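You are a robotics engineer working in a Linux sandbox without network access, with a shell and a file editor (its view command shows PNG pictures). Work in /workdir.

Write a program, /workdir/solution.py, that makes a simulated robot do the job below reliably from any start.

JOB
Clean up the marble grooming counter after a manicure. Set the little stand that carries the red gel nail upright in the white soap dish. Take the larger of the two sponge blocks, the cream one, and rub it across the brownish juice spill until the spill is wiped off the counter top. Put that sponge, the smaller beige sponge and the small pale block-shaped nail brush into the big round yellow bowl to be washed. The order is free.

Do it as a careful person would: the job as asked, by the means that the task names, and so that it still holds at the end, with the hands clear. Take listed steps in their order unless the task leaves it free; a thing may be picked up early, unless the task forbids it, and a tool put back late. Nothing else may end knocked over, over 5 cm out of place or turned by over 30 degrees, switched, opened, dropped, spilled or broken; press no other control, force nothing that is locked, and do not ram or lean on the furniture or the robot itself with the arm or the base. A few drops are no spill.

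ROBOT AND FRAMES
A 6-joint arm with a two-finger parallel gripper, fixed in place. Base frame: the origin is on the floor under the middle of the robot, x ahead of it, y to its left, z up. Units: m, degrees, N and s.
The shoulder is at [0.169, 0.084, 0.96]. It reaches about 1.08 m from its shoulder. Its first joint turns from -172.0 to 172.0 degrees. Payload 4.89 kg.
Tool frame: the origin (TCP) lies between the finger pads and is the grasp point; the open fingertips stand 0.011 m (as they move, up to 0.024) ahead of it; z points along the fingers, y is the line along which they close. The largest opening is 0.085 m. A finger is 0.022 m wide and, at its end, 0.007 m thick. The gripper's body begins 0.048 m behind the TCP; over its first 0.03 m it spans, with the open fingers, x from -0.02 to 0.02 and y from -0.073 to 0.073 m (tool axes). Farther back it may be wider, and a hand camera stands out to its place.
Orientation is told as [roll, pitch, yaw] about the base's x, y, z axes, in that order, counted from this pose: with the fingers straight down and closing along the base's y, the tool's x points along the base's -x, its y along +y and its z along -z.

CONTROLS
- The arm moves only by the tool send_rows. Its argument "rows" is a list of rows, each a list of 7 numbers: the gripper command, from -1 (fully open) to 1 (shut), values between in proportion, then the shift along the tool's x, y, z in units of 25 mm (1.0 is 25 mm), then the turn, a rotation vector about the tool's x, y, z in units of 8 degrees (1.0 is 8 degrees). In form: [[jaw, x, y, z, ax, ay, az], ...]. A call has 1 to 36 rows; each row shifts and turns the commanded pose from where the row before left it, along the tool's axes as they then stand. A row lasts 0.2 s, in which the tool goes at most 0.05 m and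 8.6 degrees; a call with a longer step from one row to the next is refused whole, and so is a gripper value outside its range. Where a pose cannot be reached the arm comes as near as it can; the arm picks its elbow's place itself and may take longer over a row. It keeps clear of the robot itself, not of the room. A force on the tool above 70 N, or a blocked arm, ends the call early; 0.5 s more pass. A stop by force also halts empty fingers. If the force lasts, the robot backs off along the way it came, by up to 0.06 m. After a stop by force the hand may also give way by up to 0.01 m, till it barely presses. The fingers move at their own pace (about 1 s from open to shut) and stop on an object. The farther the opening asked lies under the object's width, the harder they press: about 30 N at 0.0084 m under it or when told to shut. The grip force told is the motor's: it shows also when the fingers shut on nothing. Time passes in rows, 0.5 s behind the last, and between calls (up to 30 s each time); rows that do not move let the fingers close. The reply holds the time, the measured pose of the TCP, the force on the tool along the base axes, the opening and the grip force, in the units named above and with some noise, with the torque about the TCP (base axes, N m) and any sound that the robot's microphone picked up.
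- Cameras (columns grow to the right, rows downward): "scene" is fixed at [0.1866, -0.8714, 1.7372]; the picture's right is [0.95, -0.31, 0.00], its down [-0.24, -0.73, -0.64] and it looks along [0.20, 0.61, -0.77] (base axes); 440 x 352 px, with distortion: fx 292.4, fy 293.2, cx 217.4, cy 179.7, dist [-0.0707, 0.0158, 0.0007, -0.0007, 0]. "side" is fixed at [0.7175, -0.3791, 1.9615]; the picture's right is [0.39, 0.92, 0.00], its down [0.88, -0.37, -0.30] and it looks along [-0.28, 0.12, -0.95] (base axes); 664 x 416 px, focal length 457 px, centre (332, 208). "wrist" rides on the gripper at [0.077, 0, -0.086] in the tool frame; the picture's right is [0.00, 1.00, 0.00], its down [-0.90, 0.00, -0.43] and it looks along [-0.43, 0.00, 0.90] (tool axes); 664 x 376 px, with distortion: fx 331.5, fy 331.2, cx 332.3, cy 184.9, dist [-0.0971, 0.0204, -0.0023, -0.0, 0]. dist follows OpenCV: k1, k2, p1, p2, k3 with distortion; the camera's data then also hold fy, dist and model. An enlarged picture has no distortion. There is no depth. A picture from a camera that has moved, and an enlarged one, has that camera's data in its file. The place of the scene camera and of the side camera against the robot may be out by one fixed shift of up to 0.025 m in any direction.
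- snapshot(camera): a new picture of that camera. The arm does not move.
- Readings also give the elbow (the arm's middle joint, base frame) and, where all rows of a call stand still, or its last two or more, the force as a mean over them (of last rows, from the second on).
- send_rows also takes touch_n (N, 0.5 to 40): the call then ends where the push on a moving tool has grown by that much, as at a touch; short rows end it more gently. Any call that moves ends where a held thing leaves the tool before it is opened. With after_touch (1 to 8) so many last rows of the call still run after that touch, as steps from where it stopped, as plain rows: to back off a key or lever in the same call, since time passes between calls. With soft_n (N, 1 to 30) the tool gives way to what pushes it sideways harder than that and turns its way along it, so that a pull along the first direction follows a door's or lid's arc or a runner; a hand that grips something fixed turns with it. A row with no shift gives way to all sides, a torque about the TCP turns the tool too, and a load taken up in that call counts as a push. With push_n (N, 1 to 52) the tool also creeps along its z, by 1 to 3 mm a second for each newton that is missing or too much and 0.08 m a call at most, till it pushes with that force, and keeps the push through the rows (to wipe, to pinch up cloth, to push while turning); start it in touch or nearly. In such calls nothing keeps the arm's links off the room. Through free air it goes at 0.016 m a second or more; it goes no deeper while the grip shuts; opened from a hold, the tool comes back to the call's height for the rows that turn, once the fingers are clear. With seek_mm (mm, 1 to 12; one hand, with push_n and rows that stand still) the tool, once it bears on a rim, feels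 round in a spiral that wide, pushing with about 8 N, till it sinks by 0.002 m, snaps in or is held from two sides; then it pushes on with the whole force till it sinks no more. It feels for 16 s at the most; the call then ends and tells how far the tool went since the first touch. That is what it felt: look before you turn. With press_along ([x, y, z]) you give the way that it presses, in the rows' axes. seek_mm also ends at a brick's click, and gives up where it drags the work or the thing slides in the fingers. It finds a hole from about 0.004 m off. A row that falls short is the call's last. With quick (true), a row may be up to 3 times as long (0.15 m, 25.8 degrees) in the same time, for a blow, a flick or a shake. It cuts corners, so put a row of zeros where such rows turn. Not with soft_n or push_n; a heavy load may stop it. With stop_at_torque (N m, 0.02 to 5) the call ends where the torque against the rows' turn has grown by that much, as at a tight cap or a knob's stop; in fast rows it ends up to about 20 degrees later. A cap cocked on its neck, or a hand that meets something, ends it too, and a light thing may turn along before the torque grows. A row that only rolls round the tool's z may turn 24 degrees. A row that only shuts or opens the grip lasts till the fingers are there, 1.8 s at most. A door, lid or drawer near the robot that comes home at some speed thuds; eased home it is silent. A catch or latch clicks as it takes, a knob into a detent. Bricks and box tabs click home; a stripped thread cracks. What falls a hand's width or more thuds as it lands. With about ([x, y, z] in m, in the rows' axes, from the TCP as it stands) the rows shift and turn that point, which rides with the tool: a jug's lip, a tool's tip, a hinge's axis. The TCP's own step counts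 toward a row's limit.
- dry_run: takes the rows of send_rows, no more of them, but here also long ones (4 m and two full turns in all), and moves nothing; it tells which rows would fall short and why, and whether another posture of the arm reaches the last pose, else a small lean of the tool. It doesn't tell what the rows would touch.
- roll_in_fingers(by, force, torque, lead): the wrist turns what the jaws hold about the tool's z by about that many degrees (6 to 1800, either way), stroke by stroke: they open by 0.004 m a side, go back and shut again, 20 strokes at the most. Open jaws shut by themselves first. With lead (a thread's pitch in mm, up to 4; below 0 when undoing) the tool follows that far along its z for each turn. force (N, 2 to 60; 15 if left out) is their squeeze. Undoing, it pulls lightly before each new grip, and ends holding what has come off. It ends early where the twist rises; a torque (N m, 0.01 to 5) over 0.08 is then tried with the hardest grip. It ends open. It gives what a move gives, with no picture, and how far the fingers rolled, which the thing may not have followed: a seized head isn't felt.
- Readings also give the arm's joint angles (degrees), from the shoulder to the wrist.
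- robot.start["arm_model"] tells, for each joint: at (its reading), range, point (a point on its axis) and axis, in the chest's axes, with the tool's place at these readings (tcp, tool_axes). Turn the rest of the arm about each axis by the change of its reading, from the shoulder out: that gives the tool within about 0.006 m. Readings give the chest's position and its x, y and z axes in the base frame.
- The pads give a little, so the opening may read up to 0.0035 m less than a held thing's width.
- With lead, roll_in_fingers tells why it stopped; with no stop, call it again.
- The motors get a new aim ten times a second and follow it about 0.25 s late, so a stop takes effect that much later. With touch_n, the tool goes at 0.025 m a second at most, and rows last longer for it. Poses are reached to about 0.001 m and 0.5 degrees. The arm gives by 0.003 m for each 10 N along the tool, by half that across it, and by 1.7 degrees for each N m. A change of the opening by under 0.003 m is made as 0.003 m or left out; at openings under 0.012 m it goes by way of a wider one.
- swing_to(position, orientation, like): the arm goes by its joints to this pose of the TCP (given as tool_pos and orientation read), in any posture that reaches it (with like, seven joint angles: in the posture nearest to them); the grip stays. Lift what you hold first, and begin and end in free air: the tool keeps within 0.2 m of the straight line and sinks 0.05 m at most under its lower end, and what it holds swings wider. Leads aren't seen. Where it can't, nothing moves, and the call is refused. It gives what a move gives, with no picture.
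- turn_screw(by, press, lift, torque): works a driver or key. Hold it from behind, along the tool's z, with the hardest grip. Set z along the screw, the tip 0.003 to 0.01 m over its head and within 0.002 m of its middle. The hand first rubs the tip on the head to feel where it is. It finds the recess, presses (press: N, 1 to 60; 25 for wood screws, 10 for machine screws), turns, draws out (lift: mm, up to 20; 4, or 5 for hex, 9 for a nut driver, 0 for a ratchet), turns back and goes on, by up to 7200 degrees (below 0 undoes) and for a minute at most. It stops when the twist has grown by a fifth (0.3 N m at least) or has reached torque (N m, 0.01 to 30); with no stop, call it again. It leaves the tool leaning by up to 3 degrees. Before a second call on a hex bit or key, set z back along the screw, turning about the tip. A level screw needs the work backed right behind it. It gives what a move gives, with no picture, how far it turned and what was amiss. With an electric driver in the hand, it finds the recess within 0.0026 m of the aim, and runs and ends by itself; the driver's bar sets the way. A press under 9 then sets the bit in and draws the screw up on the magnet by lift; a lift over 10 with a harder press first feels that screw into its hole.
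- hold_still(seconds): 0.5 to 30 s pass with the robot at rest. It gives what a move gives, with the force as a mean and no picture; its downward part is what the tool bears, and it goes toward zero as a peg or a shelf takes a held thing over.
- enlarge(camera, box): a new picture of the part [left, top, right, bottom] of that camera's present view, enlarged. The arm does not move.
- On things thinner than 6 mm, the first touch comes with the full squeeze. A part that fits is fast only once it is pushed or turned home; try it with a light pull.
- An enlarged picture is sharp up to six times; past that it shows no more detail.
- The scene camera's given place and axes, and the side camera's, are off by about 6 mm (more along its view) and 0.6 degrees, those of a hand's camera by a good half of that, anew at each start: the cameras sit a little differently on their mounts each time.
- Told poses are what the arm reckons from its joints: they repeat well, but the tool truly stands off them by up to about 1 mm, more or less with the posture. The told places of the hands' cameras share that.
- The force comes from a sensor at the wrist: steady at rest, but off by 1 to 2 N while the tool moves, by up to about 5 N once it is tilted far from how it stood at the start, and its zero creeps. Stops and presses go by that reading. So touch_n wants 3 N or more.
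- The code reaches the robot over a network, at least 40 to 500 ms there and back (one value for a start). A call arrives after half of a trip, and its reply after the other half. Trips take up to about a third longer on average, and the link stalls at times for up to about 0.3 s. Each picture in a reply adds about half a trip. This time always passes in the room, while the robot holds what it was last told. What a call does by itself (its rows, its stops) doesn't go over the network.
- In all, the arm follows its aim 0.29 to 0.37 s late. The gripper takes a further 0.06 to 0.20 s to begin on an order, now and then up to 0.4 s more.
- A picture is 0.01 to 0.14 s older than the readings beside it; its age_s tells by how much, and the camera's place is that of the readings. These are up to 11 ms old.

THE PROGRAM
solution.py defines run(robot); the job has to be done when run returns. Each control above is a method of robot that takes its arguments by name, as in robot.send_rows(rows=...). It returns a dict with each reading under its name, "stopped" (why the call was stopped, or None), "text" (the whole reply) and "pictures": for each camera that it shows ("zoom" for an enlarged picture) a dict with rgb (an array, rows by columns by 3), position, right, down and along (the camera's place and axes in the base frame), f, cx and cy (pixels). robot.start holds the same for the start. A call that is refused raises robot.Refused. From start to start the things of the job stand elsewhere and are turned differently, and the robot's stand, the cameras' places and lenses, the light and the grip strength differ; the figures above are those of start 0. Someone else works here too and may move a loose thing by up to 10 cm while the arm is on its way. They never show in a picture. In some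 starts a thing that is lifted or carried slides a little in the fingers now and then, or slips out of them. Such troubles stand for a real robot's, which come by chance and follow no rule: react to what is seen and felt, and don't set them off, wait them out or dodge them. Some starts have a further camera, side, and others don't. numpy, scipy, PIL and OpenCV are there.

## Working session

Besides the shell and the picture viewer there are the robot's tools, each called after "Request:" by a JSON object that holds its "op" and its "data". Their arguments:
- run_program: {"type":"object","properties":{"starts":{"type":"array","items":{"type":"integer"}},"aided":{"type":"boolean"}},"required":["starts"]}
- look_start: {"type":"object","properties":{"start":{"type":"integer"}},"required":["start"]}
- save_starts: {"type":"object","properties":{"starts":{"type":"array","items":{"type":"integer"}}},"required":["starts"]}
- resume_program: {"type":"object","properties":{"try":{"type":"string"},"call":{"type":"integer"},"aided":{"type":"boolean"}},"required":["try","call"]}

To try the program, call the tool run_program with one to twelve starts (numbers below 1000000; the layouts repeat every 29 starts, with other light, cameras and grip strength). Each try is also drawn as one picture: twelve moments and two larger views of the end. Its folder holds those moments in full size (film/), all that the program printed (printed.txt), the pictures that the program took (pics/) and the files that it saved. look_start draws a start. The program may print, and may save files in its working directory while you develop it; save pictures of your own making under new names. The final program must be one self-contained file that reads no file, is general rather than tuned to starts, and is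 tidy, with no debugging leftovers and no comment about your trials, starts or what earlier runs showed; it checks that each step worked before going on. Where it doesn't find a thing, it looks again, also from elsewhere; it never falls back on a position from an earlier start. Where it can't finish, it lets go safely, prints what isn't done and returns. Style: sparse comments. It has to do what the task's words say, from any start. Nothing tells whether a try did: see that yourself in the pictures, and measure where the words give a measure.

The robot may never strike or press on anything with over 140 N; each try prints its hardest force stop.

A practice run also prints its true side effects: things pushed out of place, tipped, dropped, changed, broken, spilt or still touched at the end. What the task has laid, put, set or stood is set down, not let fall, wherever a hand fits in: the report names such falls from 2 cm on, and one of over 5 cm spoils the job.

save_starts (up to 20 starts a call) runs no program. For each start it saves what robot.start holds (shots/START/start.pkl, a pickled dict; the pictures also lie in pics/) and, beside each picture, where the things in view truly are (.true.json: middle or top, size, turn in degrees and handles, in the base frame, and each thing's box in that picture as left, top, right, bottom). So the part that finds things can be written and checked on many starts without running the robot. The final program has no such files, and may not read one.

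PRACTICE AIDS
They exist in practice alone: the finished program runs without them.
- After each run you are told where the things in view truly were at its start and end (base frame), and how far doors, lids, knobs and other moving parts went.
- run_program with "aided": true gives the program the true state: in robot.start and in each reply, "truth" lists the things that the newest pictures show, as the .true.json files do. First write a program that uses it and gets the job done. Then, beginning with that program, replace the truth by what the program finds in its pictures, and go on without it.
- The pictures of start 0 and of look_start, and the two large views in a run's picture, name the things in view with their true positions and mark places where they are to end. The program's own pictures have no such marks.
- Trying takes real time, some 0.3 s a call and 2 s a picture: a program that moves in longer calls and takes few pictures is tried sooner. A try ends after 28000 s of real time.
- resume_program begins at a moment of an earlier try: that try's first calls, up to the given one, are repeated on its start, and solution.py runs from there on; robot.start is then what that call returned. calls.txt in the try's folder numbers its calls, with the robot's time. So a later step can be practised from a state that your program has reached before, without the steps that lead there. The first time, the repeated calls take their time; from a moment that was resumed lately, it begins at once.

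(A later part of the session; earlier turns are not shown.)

```bash
cd /workdir; cat src/00_head.py src/10_view.py src/20_find.py
```

```text
import collections
import contextlib
import itertools

import cv2
import numpy as np
from scipy import ndimage, optimize
from scipy.sparse.csgraph import dijkstra
from scipy.spatial import ConvexHull
from scipy.spatial.transform import Rotation

COUNTER_HEIGHT = 0.84
COUNTER_DEPTH = 0.52
FULL_OPENING = 0.085
FINGERS_DOWN = np.diag([-1.0, 1.0, -1.0])
UP = np.array([0.0, 0.0, 1.0])
HAND_CAMERA = np.array([0.077, 0.0, -0.086])
SHOULDER = np.array([0.06, 0.0, 0.96])

FIXTURES = ('bowl', 'flosser', 'lamp', 'heater', 'teal stand')
WASHED = ('brush', 'small sponge', 'large sponge')
VESSEL = {'brush': 'bowl', 'small sponge': 'bowl', 'stand': 'dish', 'large sponge': 'bowl'}


def about_z(degrees):
    return Rotation.from_euler('z', degrees, degrees=True).as_matrix()


def unit(v):
    return v / np.maximum(np.linalg.norm(v, axis=-1, keepdims=True), 1e-9)


def direction(degrees):
    return np.stack([np.cos(np.radians(degrees)), np.sin(np.radians(degrees))], -1)


def bearing(v):
    return np.degrees(np.arctan2(v[..., 1], v[..., 0]))


def wrap(degrees):
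    return (degrees + 180) % 360 - 180


def combinations(*values):
    return np.array(list(itertools.product(*values)), float)


def grown(points, by):
    return (points[:, None] + by * combinations(*[(-1, 1)] * 3)).reshape(-1, 3)


def fingertip(opening):
    """How far the fingertips stand ahead of the TCP."""
    return np.sqrt(0.0571 ** 2 - (opening / 2 - 0.0063) ** 2) - 0.0329


def finger_ends(opening):
    """The corners of the fingers' ends in the tool frame, as balls of no size."""
    return combinations((-0.011, 0.011), (-opening / 2 - 0.005, opening / 2 + 0.005), [fingertip(opening)], [0])


def hand_balls(opening):
    """Balls (x, y, z, radius) in the tool frame that cover the gripper and its camera."""
    y, z = 500 * opening, 1000 * fingertip(opening)
    knuckle = np.array([y + 24, z - 49])
    crank = np.array([np.interp(y, [0, 21, 42.5], v) for v in ([53, 60, 62], [-63, -73, -90])])
    finger = [(x, y + 3.5, z - d, 3.8) for x in (-7.5, 0, 7.5) for d in (3.8, 11, 19, 27, 34)]
    finger += [(0, y + 7, z - d, 7) for d in (13, 23, 33)]
    finger += [(x, y + 13, z - 45, 8) for x in (-6, 6)]
    finger += [(x, *q, 8) for x in (-6, 6) for q in np.linspace(knuckle, crank, 5)]
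    finger += [(x, *q, 8) for x in (-11, 11) for q in np.linspace((y + 6, z - 43), (13, -80), 4)]
    finger += [(0, 9, -67, 20), (0, 22, -86, 20), (-49, 5, -91, 10), (-49, 5, -110, 10)]
    balls = finger + [(x, -y, z, r) for x, y, z, r in finger]
    balls += [(*(27 * direction(a)), -112, 12) for a in range(0, 360, 30)]
    balls += [(0, 0, d, 40) for d in (-138, -165, -195)] + [(84, 0, -99, 21), (55, 0, -115, 10)]
    return np.array(balls) / 1000
class Frame:
    """The counter's frame: x along the front edge, y from it toward the robot, z up from the top."""

    def __init__(self):
        self.axes = np.eye(3)
        self.origin = COUNTER_HEIGHT * UP
        self.mount = np.zeros(6)
        self.marble = np.zeros(2)

    def point(self, p):
        return (np.asarray(p, float) - self.origin) @ self.axes

    def move(self, degrees, shift):
        self.axes = self.axes @ about_z(degrees)
        self.origin = self.origin + self.axes @ shift


class Grid:
    def __init__(self, low, high, step):
        self.low, self.step = np.array(low[:2], float), step
        self.size = tuple(int(n) for n in np.ceil((np.array(high[:2]) - self.low) / step))
        self.cells = np.dstack(np.meshgrid(*(np.arange(n, dtype=np.float32) for n in self.size)))

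    def point(self, cell):
        return self.low + np.asarray(cell, float) * self.step


def outline(canvas, pixels, value):
    cv2.fillConvexPoly(canvas, cv2.convexHull(np.round(pixels * 16).astype(np.int32)), value, shift=4)


class View:
    """An undistorted picture of the hand camera, with the fingers and their load masked out."""

    def __init__(self, picture, frame, hand):
        self.frame, self.colours = frame, {}
        self.told_place = np.array(picture['position'], float)
        self.told_axes = np.column_stack([picture[k] for k in ('right', 'down', 'along')])
        self.K = np.array([[picture['f'], 0, picture['cx']],
                           [0, picture.get('fy', picture['f']), picture['cy']], [0, 0, 1.0]])
        self.rgb = cv2.undistort(np.ascontiguousarray(picture['rgb']), self.K,
                                 np.array(picture.get('dist', np.zeros(5)), float))
        self.valid = np.zeros(self.rgb.shape[:2], np.uint8)
        self.valid[2:-2, 2:-2] = 1
        depth = self.depth(hand[:, :3])
        for ball, d in zip(hand[depth > 0.035], depth[depth > 0.035]):
            cv2.circle(self.valid, self.project(ball[:3]).astype(int).tolist(),
                       int((ball[3] + 0.005) / d * self.K[0, 0]), 0, -1)
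        if (hand[:, 3] == 0).any():
            self.blot(self.valid, grown(hand[hand[:, 3] == 0, :3], 0.004))

    def camera(self, mount=None):
        mount = self.frame.mount if mount is None else mount
        place = self.frame.point(self.told_place + self.told_axes @ mount[:3])
        return place, self.frame.axes.T @ self.told_axes @ Rotation.from_rotvec(mount[3:]).as_matrix()

    def depth(self, points):
        place, axes = self.camera()
        return (np.asarray(points, float) - place) @ axes[:, 2]

    def project(self, points):
        place, axes = self.camera()
        q = (np.asarray(points, float) - place) @ axes @ self.K.T
        return q[..., :2] / np.maximum(q[..., 2:], 1e-3)

    def blot(self, mask, points):
        if self.depth(points).min() > 0.02:
            outline(mask, self.project(points), 0)

    def on_plane(self, pixels, z=0.0, mount=None):
        place, axes = self.camera(mount)
        pixels = np.asarray(pixels, float)
        rays = np.concatenate([pixels, np.ones_like(pixels[..., :1])], -1) @ np.linalg.inv(self.K).T @ axes.T
        return place + rays * (z - place[2]) / np.minimum(rays[..., 2:], -1e-3)

    def flatten(self, image, grid, z=0.0):
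        """The image as it falls on a level plane, seen from above."""
        place, axes = self.camera()
        H = self.K @ axes.T @ np.array([[grid.step, 0, grid.low[0] - place[0]],
                                        [0, grid.step, grid.low[1] - place[1]], [0, 0, z - place[2]]])
        flat = cv2.warpPerspective(image, H, grid.size, flags=cv2.INTER_LINEAR | cv2.WARP_INVERSE_MAP)
        flat[grid.cells @ H[2, :2] + H[2, 2] < 0.05] = 0
        return flat

    def seen(self, grid, z=0.0, border=1):
        return cv2.erode(self.flatten(self.valid, grid, z), np.ones((2 * border + 1,) * 2, np.uint8)) > 0

    def logs(self, blur=0.8):
        return np.log(cv2.GaussianBlur(self.rgb.astype(np.float32), (0, 0), blur) + 8)


def slopes(image):
    return np.dstack([cv2.Sobel(image, cv2.CV_32F, *axis) / 8 for axis in ((1, 0), (0, 1))])


def align_frame(views, frame, angles):
    """Lay the frame on the pair of lines made by the blue wall and the counter's front edge."""
    grid = Grid((-1.4, -1.4), (1.4, 1.4), 0.004)
    places, to_blue, to_bright = [], [], []
    for view in views:
        flat, seen = view.flatten(view.logs(1.2), grid), view.seen(grid, border=2)
        seen &= np.linalg.norm(grid.point(grid.cells) - view.camera()[0][:2], axis=-1) < 1.2
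        places.append(grid.point(grid.cells[seen]))
        for store, image, full in ((to_blue, flat[..., 2] - flat[..., 0], 0.03), (to_bright, flat.mean(-1), 0.03)):
            slope = slopes(image)[seen]
            store.append(slope / np.maximum(np.linalg.norm(slope, axis=-1, keepdims=True), full))
    places, to_blue, to_bright = (np.concatenate(a) for a in (places, to_blue, to_bright))
    depth, best = round(COUNTER_DEPTH / grid.step), (0, 0, 0)
    for angle in angles:
        normal = direction(angle + 90)
        rows = np.round((places @ normal + 2) / grid.step).astype(int)
        wall, edge = (ndimage.gaussian_filter1d(np.bincount(rows, -slope @ normal, 1001), 1.0)
                      for slope in (to_blue, to_bright))
        score = np.maximum(wall[:-depth], 0) * (ndimage.maximum_filter1d(abs(edge), 5)[depth:] + 0.5 * wall[:-depth].clip(0))
        best = max(best, (score.max(), angle, (score.argmax() + depth) * grid.step - 2))
    frame.move(best[1], [0, best[2], 0])
    return best[0]


def calibrate(views, frame):
    """Find the camera's mounting error and the top's height from marble patterns seen in several views."""
    grid = Grid((-0.55, -0.5), (0.9, -0.01), 0.0015)
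    half, slack = 14, 9
    flats = []
    for view in views:
        flat = view.flatten(view.logs().mean(-1), grid)
        seen = view.seen(grid, border=half + 4)
        seen &= np.linalg.norm(grid.point(grid.cells) - view.camera()[0][:2], axis=-1) < 0.45
        flats.append((np.clip(flat - cv2.GaussianBlur(flat, (0, 0), 4), -0.08, 0.08), seen))
    pairs = []
    for a, b in itertools.combinations(range(len(views)), 2):
        both = (flats[a][1] & flats[b][1])
        found = []
        for row in range(half + slack, grid.size[1] - half - slack, half):
            for col in range(half + slack, grid.size[0] - half - slack, half):
                if not both[row, col]:
                    continue
                patch = flats[a][0][row - half:row + half + 1, col - half:col + half + 1]
                area = flats[b][0][row - half - slack:row + half + slack + 1, col - half - slack:col + half + slack + 1]
                fit = cv2.matchTemplate(area, patch, cv2.TM_CCOEFF_NORMED)
                _, peak, _, (x, y) = cv2.minMaxLoc(fit)
                if peak < 0.6 or min(x, y) == 0 or max(x, y) == 2 * slack:
                    continue
                near = fit[y - 1:y + 2, x - 1:x + 2]
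                slope = np.array([near[1, 2] - near[1, 0], near[2, 1] - near[0, 1]]) / 2
                mixed = (near[0, 2] + near[2, 0] - near[0, 0] - near[2, 2]) / 4
                bend = np.array([[2 * peak - near[1, 0] - near[1, 2], mixed], [mixed, 2 * peak - near[0, 1] - near[2, 1]]])
                if np.linalg.eigvalsh(bend)[0] > 0.04:
                    found.append([(col, row), np.array([col + x, row + y]) - slack + np.linalg.solve(bend, slope)])
        if found:
            points = np.pad(grid.point(found), ((0, 0), (0, 0), (0, 1)))
            pairs.append((views[a], views[a].project(points[:, 0]), views[b], views[b].project(points[:, 1])))
    if sum(len(pair[1]) for pair in pairs) < 30:
        return
    spread, lift = np.array([0.003] * 3 + [0.007] * 3 + [0.002]), frame.origin[2] - COUNTER_HEIGHT
    weights = np.concatenate([np.full((len(p), 1), min(1, 5 / len(p))) for _, p, _, _ in pairs])

    def misfit(x):
        mount, z = (x * spread)[:6], (x * spread)[6] - lift
        gaps = np.concatenate([a.on_plane(p, z, mount) - b.on_plane(q, z, mount) for a, p, b, q in pairs])[:, :2]
        size = np.linalg.norm(gaps, axis=1, keepdims=True) + 1e-9
        return np.concatenate([(gaps / size * np.sqrt(weights * np.log1p((size / tolerance) ** 2))).ravel(), x])

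    x = np.append(frame.mount, lift) / spread
    for tolerance in (0.003, 0.0015, 0.0007):
        x = optimize.least_squares(misfit, x).x
    frame.mount = (x * spread)[:6]
    frame.move(0, ((x * spread)[6] - lift) * UP)
# Ranges of warmth, log(red / blue), and of greenness, both counted from the marble's tint.
COLOURS = {
    'beige': (0.07, 0.31, 0.005, 0.10),
    'brown': (0.26, 0.90, -0.05, 0.13),
    'wood': (0.08, 0.90, -0.07, 0.18),
    'yellow': (0.25, 3.0, 0.065, 1.0),
    'red': (0.62, 3.0, -2.0, -0.30),
    'teal': (-3.0, -0.35, 0.22, 2.0),
    'blue': (-3.0, -0.55, -0.15, 0.22),
    'pink': (-0.12, 0.38, -0.6, -0.08),
    'pale': (-0.3, 0.7, -0.1, 0.085),
    'marble': (-0.22, 0.2, -0.06, 0.06),
}


def tint_of(view):
    logs = view.logs(0.7)
    return np.dstack([logs[..., 0] - logs[..., 2], logs[..., 1] - (logs[..., 0] + logs[..., 2]) / 2])


def marble_tint(views):
    grid, samples = Grid((-0.6, -0.45), (0.8, -0.02), 0.005), []
    for view in views:
        top = view.flatten(view.rgb, grid).max(-1)
        tint = view.flatten(tint_of(view), grid)[view.seen(grid) & (top > 80) & (top < 240)]
        samples.append(tint[(abs(tint[:, 0]) < 0.35) & (abs(tint[:, 1]) < 0.08)])
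    return np.median(np.concatenate(samples), 0)


def colour_of(view, colour):
    """Per pixel, how well it fits the named colour, from 0 to 1."""
    if colour not in view.colours:
        tint, fit = (tint_of(view) - view.frame.marble).astype(np.float32), 1.0
        if colour == 'wood':  # only a narrow rim of it shows, so it is counted from its surroundings
            around = cv2.morphologyEx(cv2.GaussianBlur(tint[..., 0], (0, 0), 1.5), cv2.MORPH_OPEN, np.ones((19, 19)))
            tint[..., 0] -= np.maximum(around, 0)
        for values, low, high, soft in ((tint[..., 0], *COLOURS[colour][:2], 0.06),
                                        (tint[..., 1], *COLOURS[colour][2:], 0.03)):
            fit = np.minimum(fit, np.minimum(values - low, high - values) / soft + 0.5)
        view.colours[colour] = np.maximum(fit, 0).astype(np.float32)
    return view.colours[colour]


def disc(radius, *heights, at=(0, 0)):
    return np.array([(*(radius * d + at), z) for z in heights for d in direction(np.arange(0, 360, 12))])


def block(size, foot=0.0, bevel=0.0, at=(0, 0)):
    half = np.array(size) / 2
    signs = combinations(*[(-1, 1)] * 3)
    corners = [signs * (half - bevel * (1 - axis)) for axis in (*np.eye(3), np.full(3, 0.58))]
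    return np.concatenate(corners) + (*at, foot + half[2])


class Shape:
    """Convex coloured parts, listed from hindmost to foremost; the last coloured one is searched for."""

    def __init__(self, parts, period=180, tipped=(0, 0)):
        self.period, self.tipped = period, tipped
        self.turn = Rotation.from_euler('xy', tipped, degrees=True).as_matrix()
        self.parts = [(colour, points @ self.turn.T) for colour, points in parts]
        if any(tipped):
            origin = (*self.parts[-1][1].mean(0)[:2], min(points[:, 2].min() for _, points in self.parts))
            self.parts = [(colour, points - origin) for colour, points in self.parts]
        self.points = np.concatenate([points for _, points in self.parts])
        self.colours = list(dict.fromkeys(colour for colour, _ in parts if colour))
        self.key, key_points = [part for part in self.parts if part[0]][-1]
        self.level = key_points[:, 2].mean()
        self.radius = np.linalg.norm(self.points[:, :2], axis=1).max()
        weights = {colour: 1 if colour != self.key else 0.6 if any(tipped) else 2 for colour in self.colours}
        self.shares = {colour: weight / sum(weights.values()) for colour, weight in weights.items()}


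class Found:
    def __init__(self, shape, place, yaw, score):
        self.shape, self.place, self.yaw, self.score = shape, np.array(place, float), yaw, score

    def world(self, points):
        return np.asarray(points, float) @ about_z(self.yaw).T + self.place

    @property
    def points(self):
        return self.world(self.shape.points)

    @property
    def middle(self):
        return self.world((self.shape.points.min(0) + self.shape.points.max(0)) / 2)


def sponge_shapes(length, width, height):
    sizes = ((length, width, height), (length, height, width), (width, height, length))
    return [Shape([('beige', block(size, bevel=0.007))]) for size in sizes]


def stand_parts(colour):
    nail = np.concatenate([disc(0.0066, 0.028, 0.032, at=(x, 0)) for x in (-0.0064, 0.0064)])
    return [('yellow', disc(0.017, 0, 0.005)), ('yellow', disc(0.0045, 0.005, 0.028)), (colour, nail)]


def brush_shapes():
    back, bristles = block((0.05, 0.024, 0.007), 0, 0.001), (None, block((0.044, 0.018, 0.006), 0.007))
    return [Shape([('wood', back), bristles]), Shape([bristles, ('brown', back)], tipped=(180, 0)),
            Shape([bristles, ('brown', back)], 360, tipped=(90, 0))]


def stand_shapes():
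    foot, stem, nail = parts = stand_parts('red')
    crosswise = [(colour, points @ about_z(90).T) for colour, points in parts]
    on_end = [foot, nail, stem, ('red', nail[1][nail[1][:, 0] < 0])]
    return [Shape(parts), Shape(crosswise, 360, tipped=(0, 110)), Shape(on_end, 360, tipped=(0, 98))]


def only_top(shape, colour):
    """The shape as it shows where its sides blend in: in the bowl's yellow glow, or on the spill."""
    top = shape.points[shape.points[:, 2] > shape.points[:, 2].max() - 0.005]
    return Shape([(None, shape.points), (colour, top)], shape.period)


SHAPES = {
    'bowl': [Shape([('yellow', np.concatenate([disc(0.074, 0), disc(0.1, 0.089)]))], 0)],
    'flosser': [Shape([('blue', block((0.024, 0.02, 0.024), 0.038, 0.006))], 0)],
    'lamp': [Shape([('pink', disc(0.0095, 0.089, 0.095))], 0)],
    'heater': [Shape([('pink', block((0.24, 0.11, 0.06), 0, 0.015)),
                      ('pink', block((0.225, 0.088, 0.068), 0.06, 0.015, at=(0, -0.01)))], 0)],
    'teal stand': [Shape(stand_parts('teal'))],
    'stand': stand_shapes(),
    'brush': brush_shapes(),
    'small sponge': sponge_shapes(0.051, 0.041, 0.028),
    'large sponge': sponge_shapes(0.076, 0.061, 0.03),
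}


def evidence(view, colour, others):
    """Per pixel +1 for the colour, -1 against it, and 0 where the hand or another thing is in the way."""
    known, fit = view.valid.astype(np.float32), colour_of(view, colour)
    for points in others:
        view.blot(known, points)
    if colour == 'red':  # no other loose thing has this colour
        known[fit > 0.5] = view.valid[fit > 0.5]
    return np.dstack([(2 * fit - 1) * known, known])


def match(looks, shape, centre, reach, step, yaws):
    """Best place and yaw near centre, by comparing the shape's drawing with each view."""
    rim = max(2, round(max(0.004, 0.2 * shape.radius) / step))
    slack, level = int(np.ceil(reach / step)), centre[2] + shape.level
    sums = np.zeros((2, 2, len(yaws), 2 * slack + 1, 2 * slack + 1), np.float32)
    for view, maps in looks:
        eye = view.camera()[0] - centre
        parts = [[points @ about_z(yaw).T for _, points in shape.parts] for yaw in yaws]
        parts = [[(eye + (p - eye) * (shape.level - eye[2]) / (p[:, 2:] - eye[2]))[:, :2] / step for p in drawing]
                 for drawing in parts]
        half = int(max(abs(p).max() for drawing in parts for p in drawing)) + rim + 1
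        if half * step > 2 * shape.radius + 0.05:
            continue
        grid = Grid(centre - (half + slack) * step, centre + (half + slack + 0.5) * step, step)
        flats = {colour: cv2.split(view.flatten(maps[colour], grid, level)) for colour in shape.colours}
        for i, drawing in enumerate(parts):
            labels = np.zeros((2 * half + 1,) * 2, np.uint8)
            for (colour, _), pixels in zip(shape.parts, drawing):
                outline(labels, pixels + half, shape.colours.index(colour) + 1 if colour else 99)
            for label, colour in enumerate(shape.colours, 1):
                inside = labels == label
                near = cv2.dilate(inside.view(np.uint8), cv2.getStructuringElement(cv2.MORPH_ELLIPSE, (2 * rim + 1,) * 2))
                outside = ((near > 0) | (labels == 99)) & ~inside
                for side, area in enumerate((inside, outside)):
                    pattern = np.float32(area * shape.shares[colour] / max(area.sum(), 1))
                    sums[:, side, i] += [cv2.matchTemplate(flat, pattern, cv2.TM_CCORR) for flat in flats[colour]]
    within, around = sums[0] / np.maximum(sums[1], 0.6 if len(looks) == 1 else 1)
    score = (within - around) / 2 * np.clip(4 * within, 0, 1)
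    i, row, col = np.unravel_index(score.argmax(), score.shape)
    return Found(shape, centre + np.array([col - slack, row - slack, 0]) * step, yaws[i], float(score.max()))


def find(views, shapes, low, high, sees, others, z=0.0):
    """Best fit of any of the shapes between the corners low and high; the first shape is the likeliest."""
    colours = {colour for shape in shapes for colour in shape.colours}
    looks = [(view, {colour: evidence(view, colour, others(colour)) for colour in colours}) for view in views]
    best = Found(shapes[0], np.zeros(3), 0, -1)
    for shape in shapes:
        reach, step = max(0.03, 0.7 * shape.radius), max(0.0015, shape.radius / 20)
        tiles = Grid(np.array(low[:2]) - shape.radius / 2, np.array(high[:2]) + shape.radius / 2, reach / 12)
        shown, seen = sum(np.moveaxis(view.flatten(maps[shape.key], tiles, z + shape.level), -1, 0) > 0.2
                          for view, maps in looks)
        cells = np.argwhere(shown > (seen > 3))[:, ::-1]
        fits = []
        for tile, count in zip(*np.unique(cells // 24, axis=0, return_counts=True)):
            spot = np.append(tiles.point(cells[(cells // 24 == tile).all(1)].mean(0)), z + shape.level)
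            chosen = [look for look in looks if count >= 3 and sees(look[0], spot)]
            if chosen:
                centre = np.append(tiles.point(tile * 24 + 12), z)
                fits.append(match(chosen, shape, centre, 1.3 * reach, step, np.arange(0, shape.period or 1, 15)))
        for fit in sorted(fits, key=lambda fit: -fit.score)[:3]:
            chosen = [look for look in looks if sees(look[0], fit.place + shape.level * UP)]
            for step, turn in ((max(0.001, shape.radius / 40), 4.0), (max(0.0005, shape.radius / 100), 1.0)):
                yaws = fit.yaw + turn * np.arange(-3, 4) if shape.period else [0.0]
                fit = match(chosen, shape, fit.place, 8 * step, step, yaws)
            fit.score -= 0.08 * (shape is not shapes[0])
            best = max(best, fit, key=lambda fit: fit.score)
    return best


DISH = Shape([('marble', np.concatenate([disc(1, 0) * (0.042, 0.033, 0), disc(1, 0.047) * (0.058, 0.045, 1)]))])


def find_dish(views, low, high):
    """The white dish hardly differs from the marble, so it is found by the oval edge of its rim."""
    def fit(low, high, step, yaws):
        half = int(0.06 / step) + 3
        grid = Grid(np.array(low[:2]) - half * step, np.array(high[:2]) + half * step, step)
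        edges, known = np.zeros(grid.size[::-1], complex), 0.0
        for view in views:
            seen = view.seen(grid, 0.047, 2) & (np.linalg.norm(grid.point(grid.cells) - view.camera()[0][:2], axis=-1) < 0.45)
            slope = slopes(view.flatten(view.logs(0.7 + 200 * step).mean(-1), grid, 0.047)) @ (1, 1j) / step
            white = view.flatten(colour_of(view, 'marble'), grid, 0.047)
            edges += seen * white * slope ** 2 / (abs(slope) ** 2 + 8 ** 2)
            known = known + seen.astype(np.float32)
        best = Found(DISH, np.zeros(3), 0, -1)
        y, x = np.mgrid[-half:half + 1, -half:half + 1] * step
        for yaw in yaws:
            local = (x + 1j * y) * np.exp(-1j * np.radians(yaw))
            normal = local.real / 0.0578 ** 2 + 1j * local.imag / 0.045 ** 2 + 1e-9
            gap = (np.hypot(local.real / 0.0578, local.imag / 0.045) - 1) * 0.05
            band = np.exp(-(gap / step) ** 2)
            pattern = band * (normal / abs(normal) * np.exp(1j * np.radians(yaw))) ** 2 / band.sum()
            total, more, weight = (cv2.matchTemplate(a.astype(np.float32), b.astype(np.float32), cv2.TM_CCORR) for a, b in (
                (edges.real, pattern.real), (edges.imag, pattern.imag), (known, abs(pattern))))
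            share = (total + more) / np.maximum(weight, min(len(views), 2) * 0.8)
            _, score, _, cell = cv2.minMaxLoc((share - 0.33) / 0.67)
            if score > best.score:
                best = Found(DISH, np.append(grid.point(np.array(cell) + half), 0), yaw, score)
        return best

    rough = fit(low, high, 0.002, np.arange(0, 180, 12))
    return fit(rough.place - 0.005, rough.place + 0.005, 0.001, rough.yaw + np.arange(-9, 10, 3))
```

```bash
cd /workdir; cat src/30_world.py src/40_arm.py
```

```text
class Solid:
    """A convex body, which may have a convex hollow."""

    def __init__(self, points, hollow=None):
        self.points, self.low, self.high = points, points.min(0), points.max(0)
        self.faces, self.hollow = (None if p is None else np.unique(ConvexHull(p).equations.round(5), axis=0)
                                   for p in (points, hollow))

    def gap(self, points):
        gap = (points @ self.faces[:, :3].T + self.faces[:, 3]).max(-1)
        if self.hollow is None:
            return gap
        return np.maximum(gap, -(points @ self.hollow[:, :3].T + self.hollow[:, 3]).max(-1))


def box(low, high, bevel=0.0):
    low, high = np.array(low, float), np.array(high, float)
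    return block(high - low, low[2], bevel, at=(low + high)[:2] / 2)


def tube(radius, *points):
    return np.concatenate([block([2 * radius] * 3, -radius, radius / 2) + point for point in points])


# The bodies that belong to each mark or thing, in its own frame.
BODIES = {
    'flosser': [box((-0.056, -0.13, -0.02), (0.056, -0.009, 0.18), 0.012), box((-0.014, -0.01, 0.036), (0.014, 0.016, 0.064)),
                box((-0.048, -0.048, 0.11), (-0.012, -0.006, 0.28)), tube(0.007, (-0.03, -0.02, 0.275), (-0.03, 0.033, 0.25)),
                tube(0.006, (-0.058, -0.089, 0.04), (-0.09, -0.089, 0.026), (-0.115, -0.077, 0), (-0.13, -0.055, 0)),
                tube(0.006, (-0.13, -0.055, 0), (-0.128, -0.032, 0), (-0.123, -0.02, 0.048), (-0.107, -0.021, 0.11)),
                tube(0.006, (-0.107, -0.021, 0.11), (-0.073, -0.032, 0.184), (-0.045, -0.032, 0.2)),
                box((-0.125, -0.22, 0.07), (-0.075, -0.175, 0.16)), box((-0.9, -0.3, 0), (-0.6, 0.5, 1)),
                box((-0.9, -0.3, 0.41), (-0.255, -0.085, 1))],
    'lamp': [box((-0.07, -0.096, -0.02), (0.13, 0.046, 0.09), 0.01), box((-0.06, 0.03, 0), (0.12, 0.116, 0.009)),
             disc(0.012, 0.085, 0.097)],
    'heater': [box((-0.121, -0.056, -0.02), (0.121, 0.056, 0.062), 0.01), box((-0.115, -0.056, 0.05), (0.115, 0.042, 0.13), 0.01),
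               box((-0.069, 0.05, 0.012), (-0.049, 0.078, 0.034)), box((0.14, -0.2, 0), (0.5, 0.11, 1))],
}
HOLLOWS = {
    'bowl': np.concatenate([disc(0.0567, -0.03), disc(0.1265, 0.2)]),
    'dish': np.concatenate([disc(1, -0.03) * (0.023, 0.015, 1), disc(1, 0.12) * (0.083, 0.066, 1)]),
}
FLOOR = {'bowl': 0.004, 'dish': 0.005}
INSIDE = {'bowl': (0.065, 0.065), 'dish': (0.03, 0.022)}
WALL = [Solid(box((-1.5, -1, z), (1.5, y, 1.5)))
        for y, z in ((-COUNTER_DEPTH, 0), (-0.508, 0.08), (-0.48, 0.24))]
UNSURVEYED = [Solid(box(low, high)) for low, high in (
    ((-1.5, -1, 0), (1.5, 0, 0.27)), ((-1.5, -1, 0), (1.5, -0.24, 1.5)), ((-1.5, -1, 0), (-0.43, 0.5, 1.5)))]


def bodies_of(name, thing):
    if name in BODIES:
        return [Solid(thing.world(points)) for points in BODIES[name]]
    if name in HOLLOWS:
        return [Solid(thing.points, thing.world(HOLLOWS[name]))]
    if 'stand' in name:
        return [Solid(thing.world(points)) for _, points in thing.shape.parts]
    return [] if name == 'spill' else [Solid(thing.points)]


def tool_axes(poses):
    """A pose is x, y, z, yaw, pitch and roll in the counter's frame."""
    return Rotation.from_euler('ZYX', np.asarray(poses)[..., 3:], degrees=True).as_matrix() @ FINGERS_DOWN


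def carried(poses, balls):
    """The balls of the tool frame at each pose."""
    places = balls[:, :3] @ tool_axes(poses).swapaxes(-1, -2) + poses[..., None, :3]
    return np.concatenate([places, np.broadcast_to(balls[:, 3:], (*places.shape[:-1], 1))], -1)


def shifted(poses, by):
    return poses + np.concatenate([by, 0 * by], -1)


def backed(poses, distance):
    return shifted(poses, -distance * tool_axes(poses)[..., 2])


def between(way, step, turn):
    poses = [way[0]]
    for a, b in zip(way, way[1:]):
        count = max(np.linalg.norm((b - a)[:3]) / step, abs(b - a)[3:].sum() / turn, 1)
        poses.extend(np.linspace(a, b, int(np.ceil(count)) + 1)[1:])
    return np.array(poses)


def posture(frame, poses):
    """Whether the arm reaches each pose in its elbow-up posture, and balls that cover its wrist and forearm."""
    axes = frame.axes @ tool_axes(poses)
    along = axes[..., 2]
    wrist = frame.origin + poses[:, :3] @ frame.axes.T - 0.242 * along - SHOULDER
    out = np.linalg.norm(wrist[:, :2], axis=1)
    first = bearing(wrist) - np.degrees(np.arcsin(0.134 / np.maximum(out, 0.135)))
    ahead, aside = (np.pad(direction(first + turn), ((0, 0), (0, 1))) for turn in (0, 90))
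    fifth = unit(np.cross(aside, along))
    fourth = wrist + 0.1 * fifth - 0.127 * aside
    span = np.linalg.norm(fourth, axis=1)
    bend = np.degrees(np.arccos(np.clip((span ** 2 - 0.425 ** 2 - 0.392 ** 2) / (2 * 0.425 * 0.392), -1, 1)))
    lift = np.arctan2(fourth[:, 2], (fourth * ahead).sum(1))
    lift += np.arccos(np.clip((span ** 2 + 0.425 ** 2 - 0.392 ** 2) / (2 * 0.425 * span), -1, 1))
    elbow = 0.425 * (np.cos(lift)[:, None] * ahead + np.sin(lift)[:, None] * UP)
    level = first - poses[:, 3] - bearing(frame.axes[:, 0])
    last = np.degrees(np.arctan2((np.cross(fifth, axes[..., 0]) * along).sum(1), (fifth * axes[..., 0]).sum(1)))
    last = level + wrap(last - level)
    reached = (out > 0.22) & (bend > 14) & (bend < 148) & (abs(last) < 165) & (abs(first) < 165)
    places = [wrist + d * along for d in (0.01, -0.015)] + [wrist + d * fifth for d in (0.05, 0.1)]
    places += [fourth + d * aside for d in (0.14, 0.065)] + [fourth + d * (elbow - fourth) for d in (0, 0.15, 0.3, 0.5)]
    places = frame.point(np.stack(places, 1) + SHOULDER)
    return reached, np.concatenate([places, np.full((*places.shape[:2], 1), 0.046)], -1)


class World:
    """What has been found on the counter, and the room that it leaves."""

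    def __init__(self, frame):
        self.frame, self.things = frame, {}
        self.bodies = {'wall': WALL, 'unsurveyed': UNSURVEYED}

    def put(self, name, thing):
        self.things[name], self.bodies[name] = thing, bodies_of(name, thing)

    def within(self, vessel, thing):
        if vessel not in self.things:
            return False
        offset = (thing.place - self.things[vessel].place) @ about_z(self.things[vessel].yaw)
        return np.linalg.norm(offset[:2] / INSIDE[vessel]) < 1

    def contents(self, vessel):
        return [name for name in VESSEL if name in self.things and self.within(vessel, self.things[name])]

    def solids(self, but=()):
        return [solid for name, solids in self.bodies.items() if name not in but for solid in solids]

    def gaps(self, balls, but=(), enough=0.03):
        """The least gap of each row of balls to the bodies, not counting the counter itself."""
        places, radii = balls[..., :3].reshape(-1, 3), balls[..., 3].ravel()
        gaps = np.full(len(places), enough)
        low, high = (places + sign * (radii[:, None] + enough) for sign in (-1, 1))
        least, most = low.min(0, initial=9), high.max(0, initial=-9)
        for solid in self.solids(but):
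            if (most > solid.low).all() and (least < solid.high).all():
                near = np.flatnonzero(((high > solid.low) & (low < solid.high)).all(1))
                gaps[near] = np.minimum(gaps[near], solid.gap(places[near]) - radii[near])
        return gaps.reshape(balls.shape[:-1]).min(-1)

    def room(self, poses, hand, but=(), top=True):
        """The clearance of hand and arm at each pose; -1 where the pose is out of reach."""
        reached, arm = posture(self.frame, poses)
        room = np.full(len(poses), -1.0)
        if reached.any():
            balls = np.concatenate([carried(poses[reached], hand), arm[reached]], 1)
            above = balls[..., 2] - balls[..., 3] + (0 if top else 0.03 * (balls[..., 3] < 0.0075))
            room[reached] = np.minimum(self.gaps(balls, but), above.min(1))
        return room

    def in_sight(self, eyes, points, but=()):
        eyes, points = np.broadcast_arrays(eyes, points)
        line = points[..., None, :] + np.linspace(0, 0.85, 36)[:, None] ** 1.5 * (eyes - points)[..., None, :]
        return self.gaps(np.concatenate([line, 0 * line[..., :1]], -1), (*but, 'unsurveyed'), 0.001) > 0

    def uncovered(self, view):
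        mask = view.valid.copy()
        for solid in self.solids():
            if solid.high[2] < 0.3:
                view.blot(mask, solid.points)
        return mask

    def ground(self, thing, but):
        """The height of the low support, if any, that lies under the thing."""
        for vessel, floor in FLOOR.items():
            if self.within(vessel, thing):
                return floor
        column = np.array([(*thing.place[:2], z, 0) for z in np.arange(0.0005, 0.013, 0.001)])
        return 0.001 * np.argmax(self.gaps(column[:, None], but) > 0)

    def open_spots(self, near):
        """Spots on the top with their costs: the most open ones that are close by."""
        spots = combinations(near[0] + np.arange(-0.3, 0.31, 0.02), np.arange(-0.25, -0.06, 0.02), [0])
        clear = self.gaps(np.pad(spots + 0.02 * UP, ((0, 0), (0, 1)))[:, None], enough=0.09)
        cost = np.linalg.norm(spots - near, axis=1) - 20 * clear
        best = np.argsort(cost)[:20]
        return spots[best], cost[best]

    def route(self, start, goal, hand, level=False):
        """Ways from start to goal through a lattice of free poses, the cheapest first; level keeps to the goal's height."""
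        ends = np.array([start, goal])
        spots = [*ends[:, :2], ends[:, :2].mean(0)] + [(x, y) for x in ends[:, 0] for y in (-0.07, -0.16)]
        turns = np.unique([*ends[:, 3:], *(ends[:, 3:] * (1, 0, 0))], axis=0)
        heights = {0.07, 0.1, 0.13, 0.17, 0.22, 0.28, 0.34, *ends[:, 2]}
        nodes = np.array([(*spot, z, *turn) for spot in spots for z in heights for turn in turns])
        chance = np.random.default_rng(0)
        strays = start + chance.beta(0.3, 0.3, (300, 1)) * (goal - start) + chance.normal(0, (0.06, 0.06, 0.04, 15, 8, 8), (300, 6))
        nodes = np.concatenate([ends, backed(ends, 0.04), nodes, strays])
        margin = 0.018
        need = np.minimum(self.room(nodes, hand) - 0.003, margin)
        nodes, need = (a[(need >= margin) | (np.arange(len(need)) < 4)] for a in (nodes, need))
        steps, off_level = nodes - nodes[:, None], 6 * level * abs(nodes[:, 2] - goal[2])
        spans = np.linalg.norm(steps[..., :3], axis=-1)
        cost = 0.03 + (spans + 0.001 * abs(steps[..., 3:]).sum(-1)) * (1 + off_level + off_level[:, None])
        cost[need < min(need[0], 0)] = cost[:, need < min(need[0], 0)] = np.inf
        free = set()
        for _ in range(300):
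            lengths, before = dijkstra(cost, indices=0, return_predecessors=True)
            if np.isinf(lengths[1]):
                return
            path = [1]
            while path[0]:
                path.insert(0, before[path[0]])
            for a, b in reversed(list(zip(path, path[1:]))):
                if (a, b) not in free:
                    poses = between(nodes[[a, b]], 0.015, 6)
                    from_ends = [np.linalg.norm(poses[:, :3] - nodes[i, :3], axis=1) for i in (a, b)]
                    wanted = np.minimum(margin, np.minimum(need[a] + 0.05 * from_ends[0], need[b] + 0.05 * from_ends[1]))
                    lack = (wanted - self.room(poses, hand))[1:]
                    if lack.max() > 0:
                        block = poses[1 + lack.argmax(), :3] - nodes[:, None, :3]
                        share = ((block * steps[..., :3]).sum(-1) / (spans ** 2 + 1e-9)).clip(0, 1)
                        cost += 0.03 * (np.linalg.norm(block - share[..., None] * steps[..., :3], axis=-1) < 0.04)
                        cost[a, b] = np.inf
                        break
                    free.add((a, b))
            else:
                yield nodes[path]
                cost[path[:-1], path[1:]] += 0.3


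def find_clutter(views, world, low, high):
    """Bodies for all other coloured things: the space that looks coloured from every side."""
    grid, levels = Grid(low, high, 0.01), np.arange(0.005, 0.125, 0.01)
    coloured, bare = np.zeros((2, len(levels), *grid.size[::-1]))
    for view in views:
        warm, green = np.moveaxis(tint_of(view) - world.frame.marble, -1, 0)
        vivid = ((green < -0.08) | (warm < -0.3) | (green > 0.08 + 0.5 * warm.clip(0))).astype(np.uint8)
        vivid = cv2.morphologyEx(cv2.morphologyEx(vivid, cv2.MORPH_OPEN, np.ones((3, 3))), cv2.MORPH_CLOSE, np.ones((9, 9)))
        known = world.uncovered(view) * (view.rgb.max(-1) > 35)
        pixels = np.dstack(np.meshgrid(*(np.arange(n) for n in known.shape[::-1])))
        known[view.on_plane(pixels)[..., 1] < 0.01 - COUNTER_DEPTH] = 0
        maps = np.dstack([vivid * known, (1 - cv2.dilate(vivid, np.ones((5, 5)))) * known])
        for i, z in enumerate(levels):
            flat = view.flatten(maps, grid, z)
            coloured[i] += flat[..., 0]
            bare[i] += flat[..., 1]
    filled = (coloured >= 2) & (bare <= 0.2 * coloured - 0.3)
    labels = ndimage.label(filled)[0]
    cells = np.argwhere(filled & np.isin(labels, labels[:4]))
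    groups = np.column_stack([labels[tuple(cells.T)], cells[:, 1:] // 4])
    solids = []
    for group in np.unique(groups, axis=0):
        part = cells[(groups == group).all(1)]
        if len(part) > 3:
            points = np.column_stack([grid.point(part[:, :0:-1]), levels[part[:, 0]]])
            solids.append(Solid(grown(np.concatenate([points, points * (1, 1, 0)]), 0.005)))
    return solids


def find_stain(views, world, grid, warmth):
    """The cells of the top that look at least that much warmer than the marble, and how often each was seen."""
    stained, seen = np.zeros((2, *grid.size[::-1]))
    for view in views:
        warm, green = np.moveaxis(tint_of(view) - world.frame.marble, -1, 0)
        known = cv2.erode(world.uncovered(view), np.ones((7, 7))) * (view.rgb.min(-1) < 245)
        near = np.linalg.norm(grid.point(grid.cells) - view.camera()[0][:2], axis=-1) < 0.45
        stained += near * view.flatten(known * ((warm > warmth) & (abs(green - 0.03) < 0.07)), grid)
        seen += near * view.flatten(known, grid)
    return ndimage.binary_opening(stained > 0.55 * seen, np.ones((3, 3))), seen


def find_spill(views, world, low, high):
    """The largest brown patch on the top; its size is its score."""
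    grid = Grid(low, high, 0.002)
    labels = ndimage.label(find_stain(views, world, grid, 0.25)[0])[0]
    sizes = np.bincount(labels.ravel(), minlength=2)[1:]
    points = np.pad(grid.point(grid.cells[labels == (sizes.argmax() + 1) * sizes.any()]), ((0, 0), (0, 1)))
    return Found(Shape([('brown', points - points.mean(0))]), points.mean(0), 0, min(sizes.max() / 600, 1))
class Mishap(Exception):
    """A step went wrong in a way that a new look and a new attempt may mend."""


class Arm:
    def __init__(self, robot, world):
        self.robot, self.world, self.frame, self.state = robot, world, world.frame, robot.start
        self.opening = FULL_OPENING
        self.load = None

    @property
    def pose(self):
        turn = Rotation.from_matrix(self.frame.axes.T) * Rotation.from_euler('xyz', self.state['orientation'], degrees=True)
        yaw, pitch, roll = turn.as_euler('ZYX', degrees=True)
        joints = self.state['joint angles']
        level = joints[0] - joints[-1] - bearing(self.frame.axes[:, 0])
        return np.array([*self.frame.point(self.state['tool_pos']), level + wrap(yaw - level), pitch, roll])

    @property
    def width(self):
        return float(np.clip(self.state['gripper_width'], 0, FULL_OPENING))

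    @property
    def hand(self):
        balls = hand_balls(self.width)
        return balls if self.load is None else np.concatenate([balls, self.load.balls])

    def holds(self):
        return self.width > 0.006 and self.state['grasp_force'] > 1.2

    def rows(self, way, step, turn):
        jaw, rows = 1 - 2 * self.opening / FULL_OPENING, []
        for leg in zip([self.pose, *way], way):
            poses = between(np.array(leg), step, turn)
            axes = tool_axes(poses)
            shifts = np.einsum('ni,nij->nj', np.diff(poses[:, :3], axis=0), axes[:-1])
            turns = Rotation.from_matrix(axes[:-1].swapaxes(1, 2) @ axes[1:]).as_rotvec(degrees=True)
            rows += [[jaw, *shift, *turn] for shift, turn in zip((shifts / 0.025).tolist(), (turns / 8).tolist())]
            rows.append([jaw] + [0.0] * 6)
        return rows

    def reaches(self, way):
        rows = [row for row in self.rows(way, 0.12, 30) if any(row[1:])]
        return not rows or 'fall short' not in self.robot.dry_run(rows=rows[:36])['text']

    def follow(self, way, step=0.03, **options):
        """Go through the poses. Returns whether a touch, if one was asked for, ended the move."""
        rows = self.rows(way, step, 8)
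        for first in range(0, len(rows), 36):
            self.state = self.robot.send_rows(rows=rows[first:first + 36], **options)
            stopped = self.state['stopped']
            log('stop', stopped) if stopped else None  # DEV
            if self.load is not None and not self.holds():
                raise Mishap('it slipped out of the fingers')
            if stopped and 'touch_n' in options:
                return True
            if stopped:
                raise Mishap('the arm was stopped')
        return False

    def travel(self, goal):
        for way in itertools.islice(self.world.route(self.pose, goal, self.hand, self.load is not None), 3):
            if self.reaches(way[1:]):
                self.follow(way[1:])
                return True
        return False

    def grip(self, opening):
        self.opening = float(np.clip(opening, 0, FULL_OPENING))
        self.state = self.robot.send_rows(rows=[[1 - 2 * self.opening / FULL_OPENING] + [0.0] * 6])

    def withdraw(self, distance=0.07):
        """Leave backward or upward, whichever is freer."""
        pose = self.pose
        ends = [backed(pose, distance), shifted(pose, distance * UP)]
        rooms = [self.world.room(np.linspace(pose, end, 12)[1:], self.hand, top=False) for end in ends]
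        self.follow([ends[np.argmax([room.min() + room.mean() for room in rooms])]], 0.012)
```

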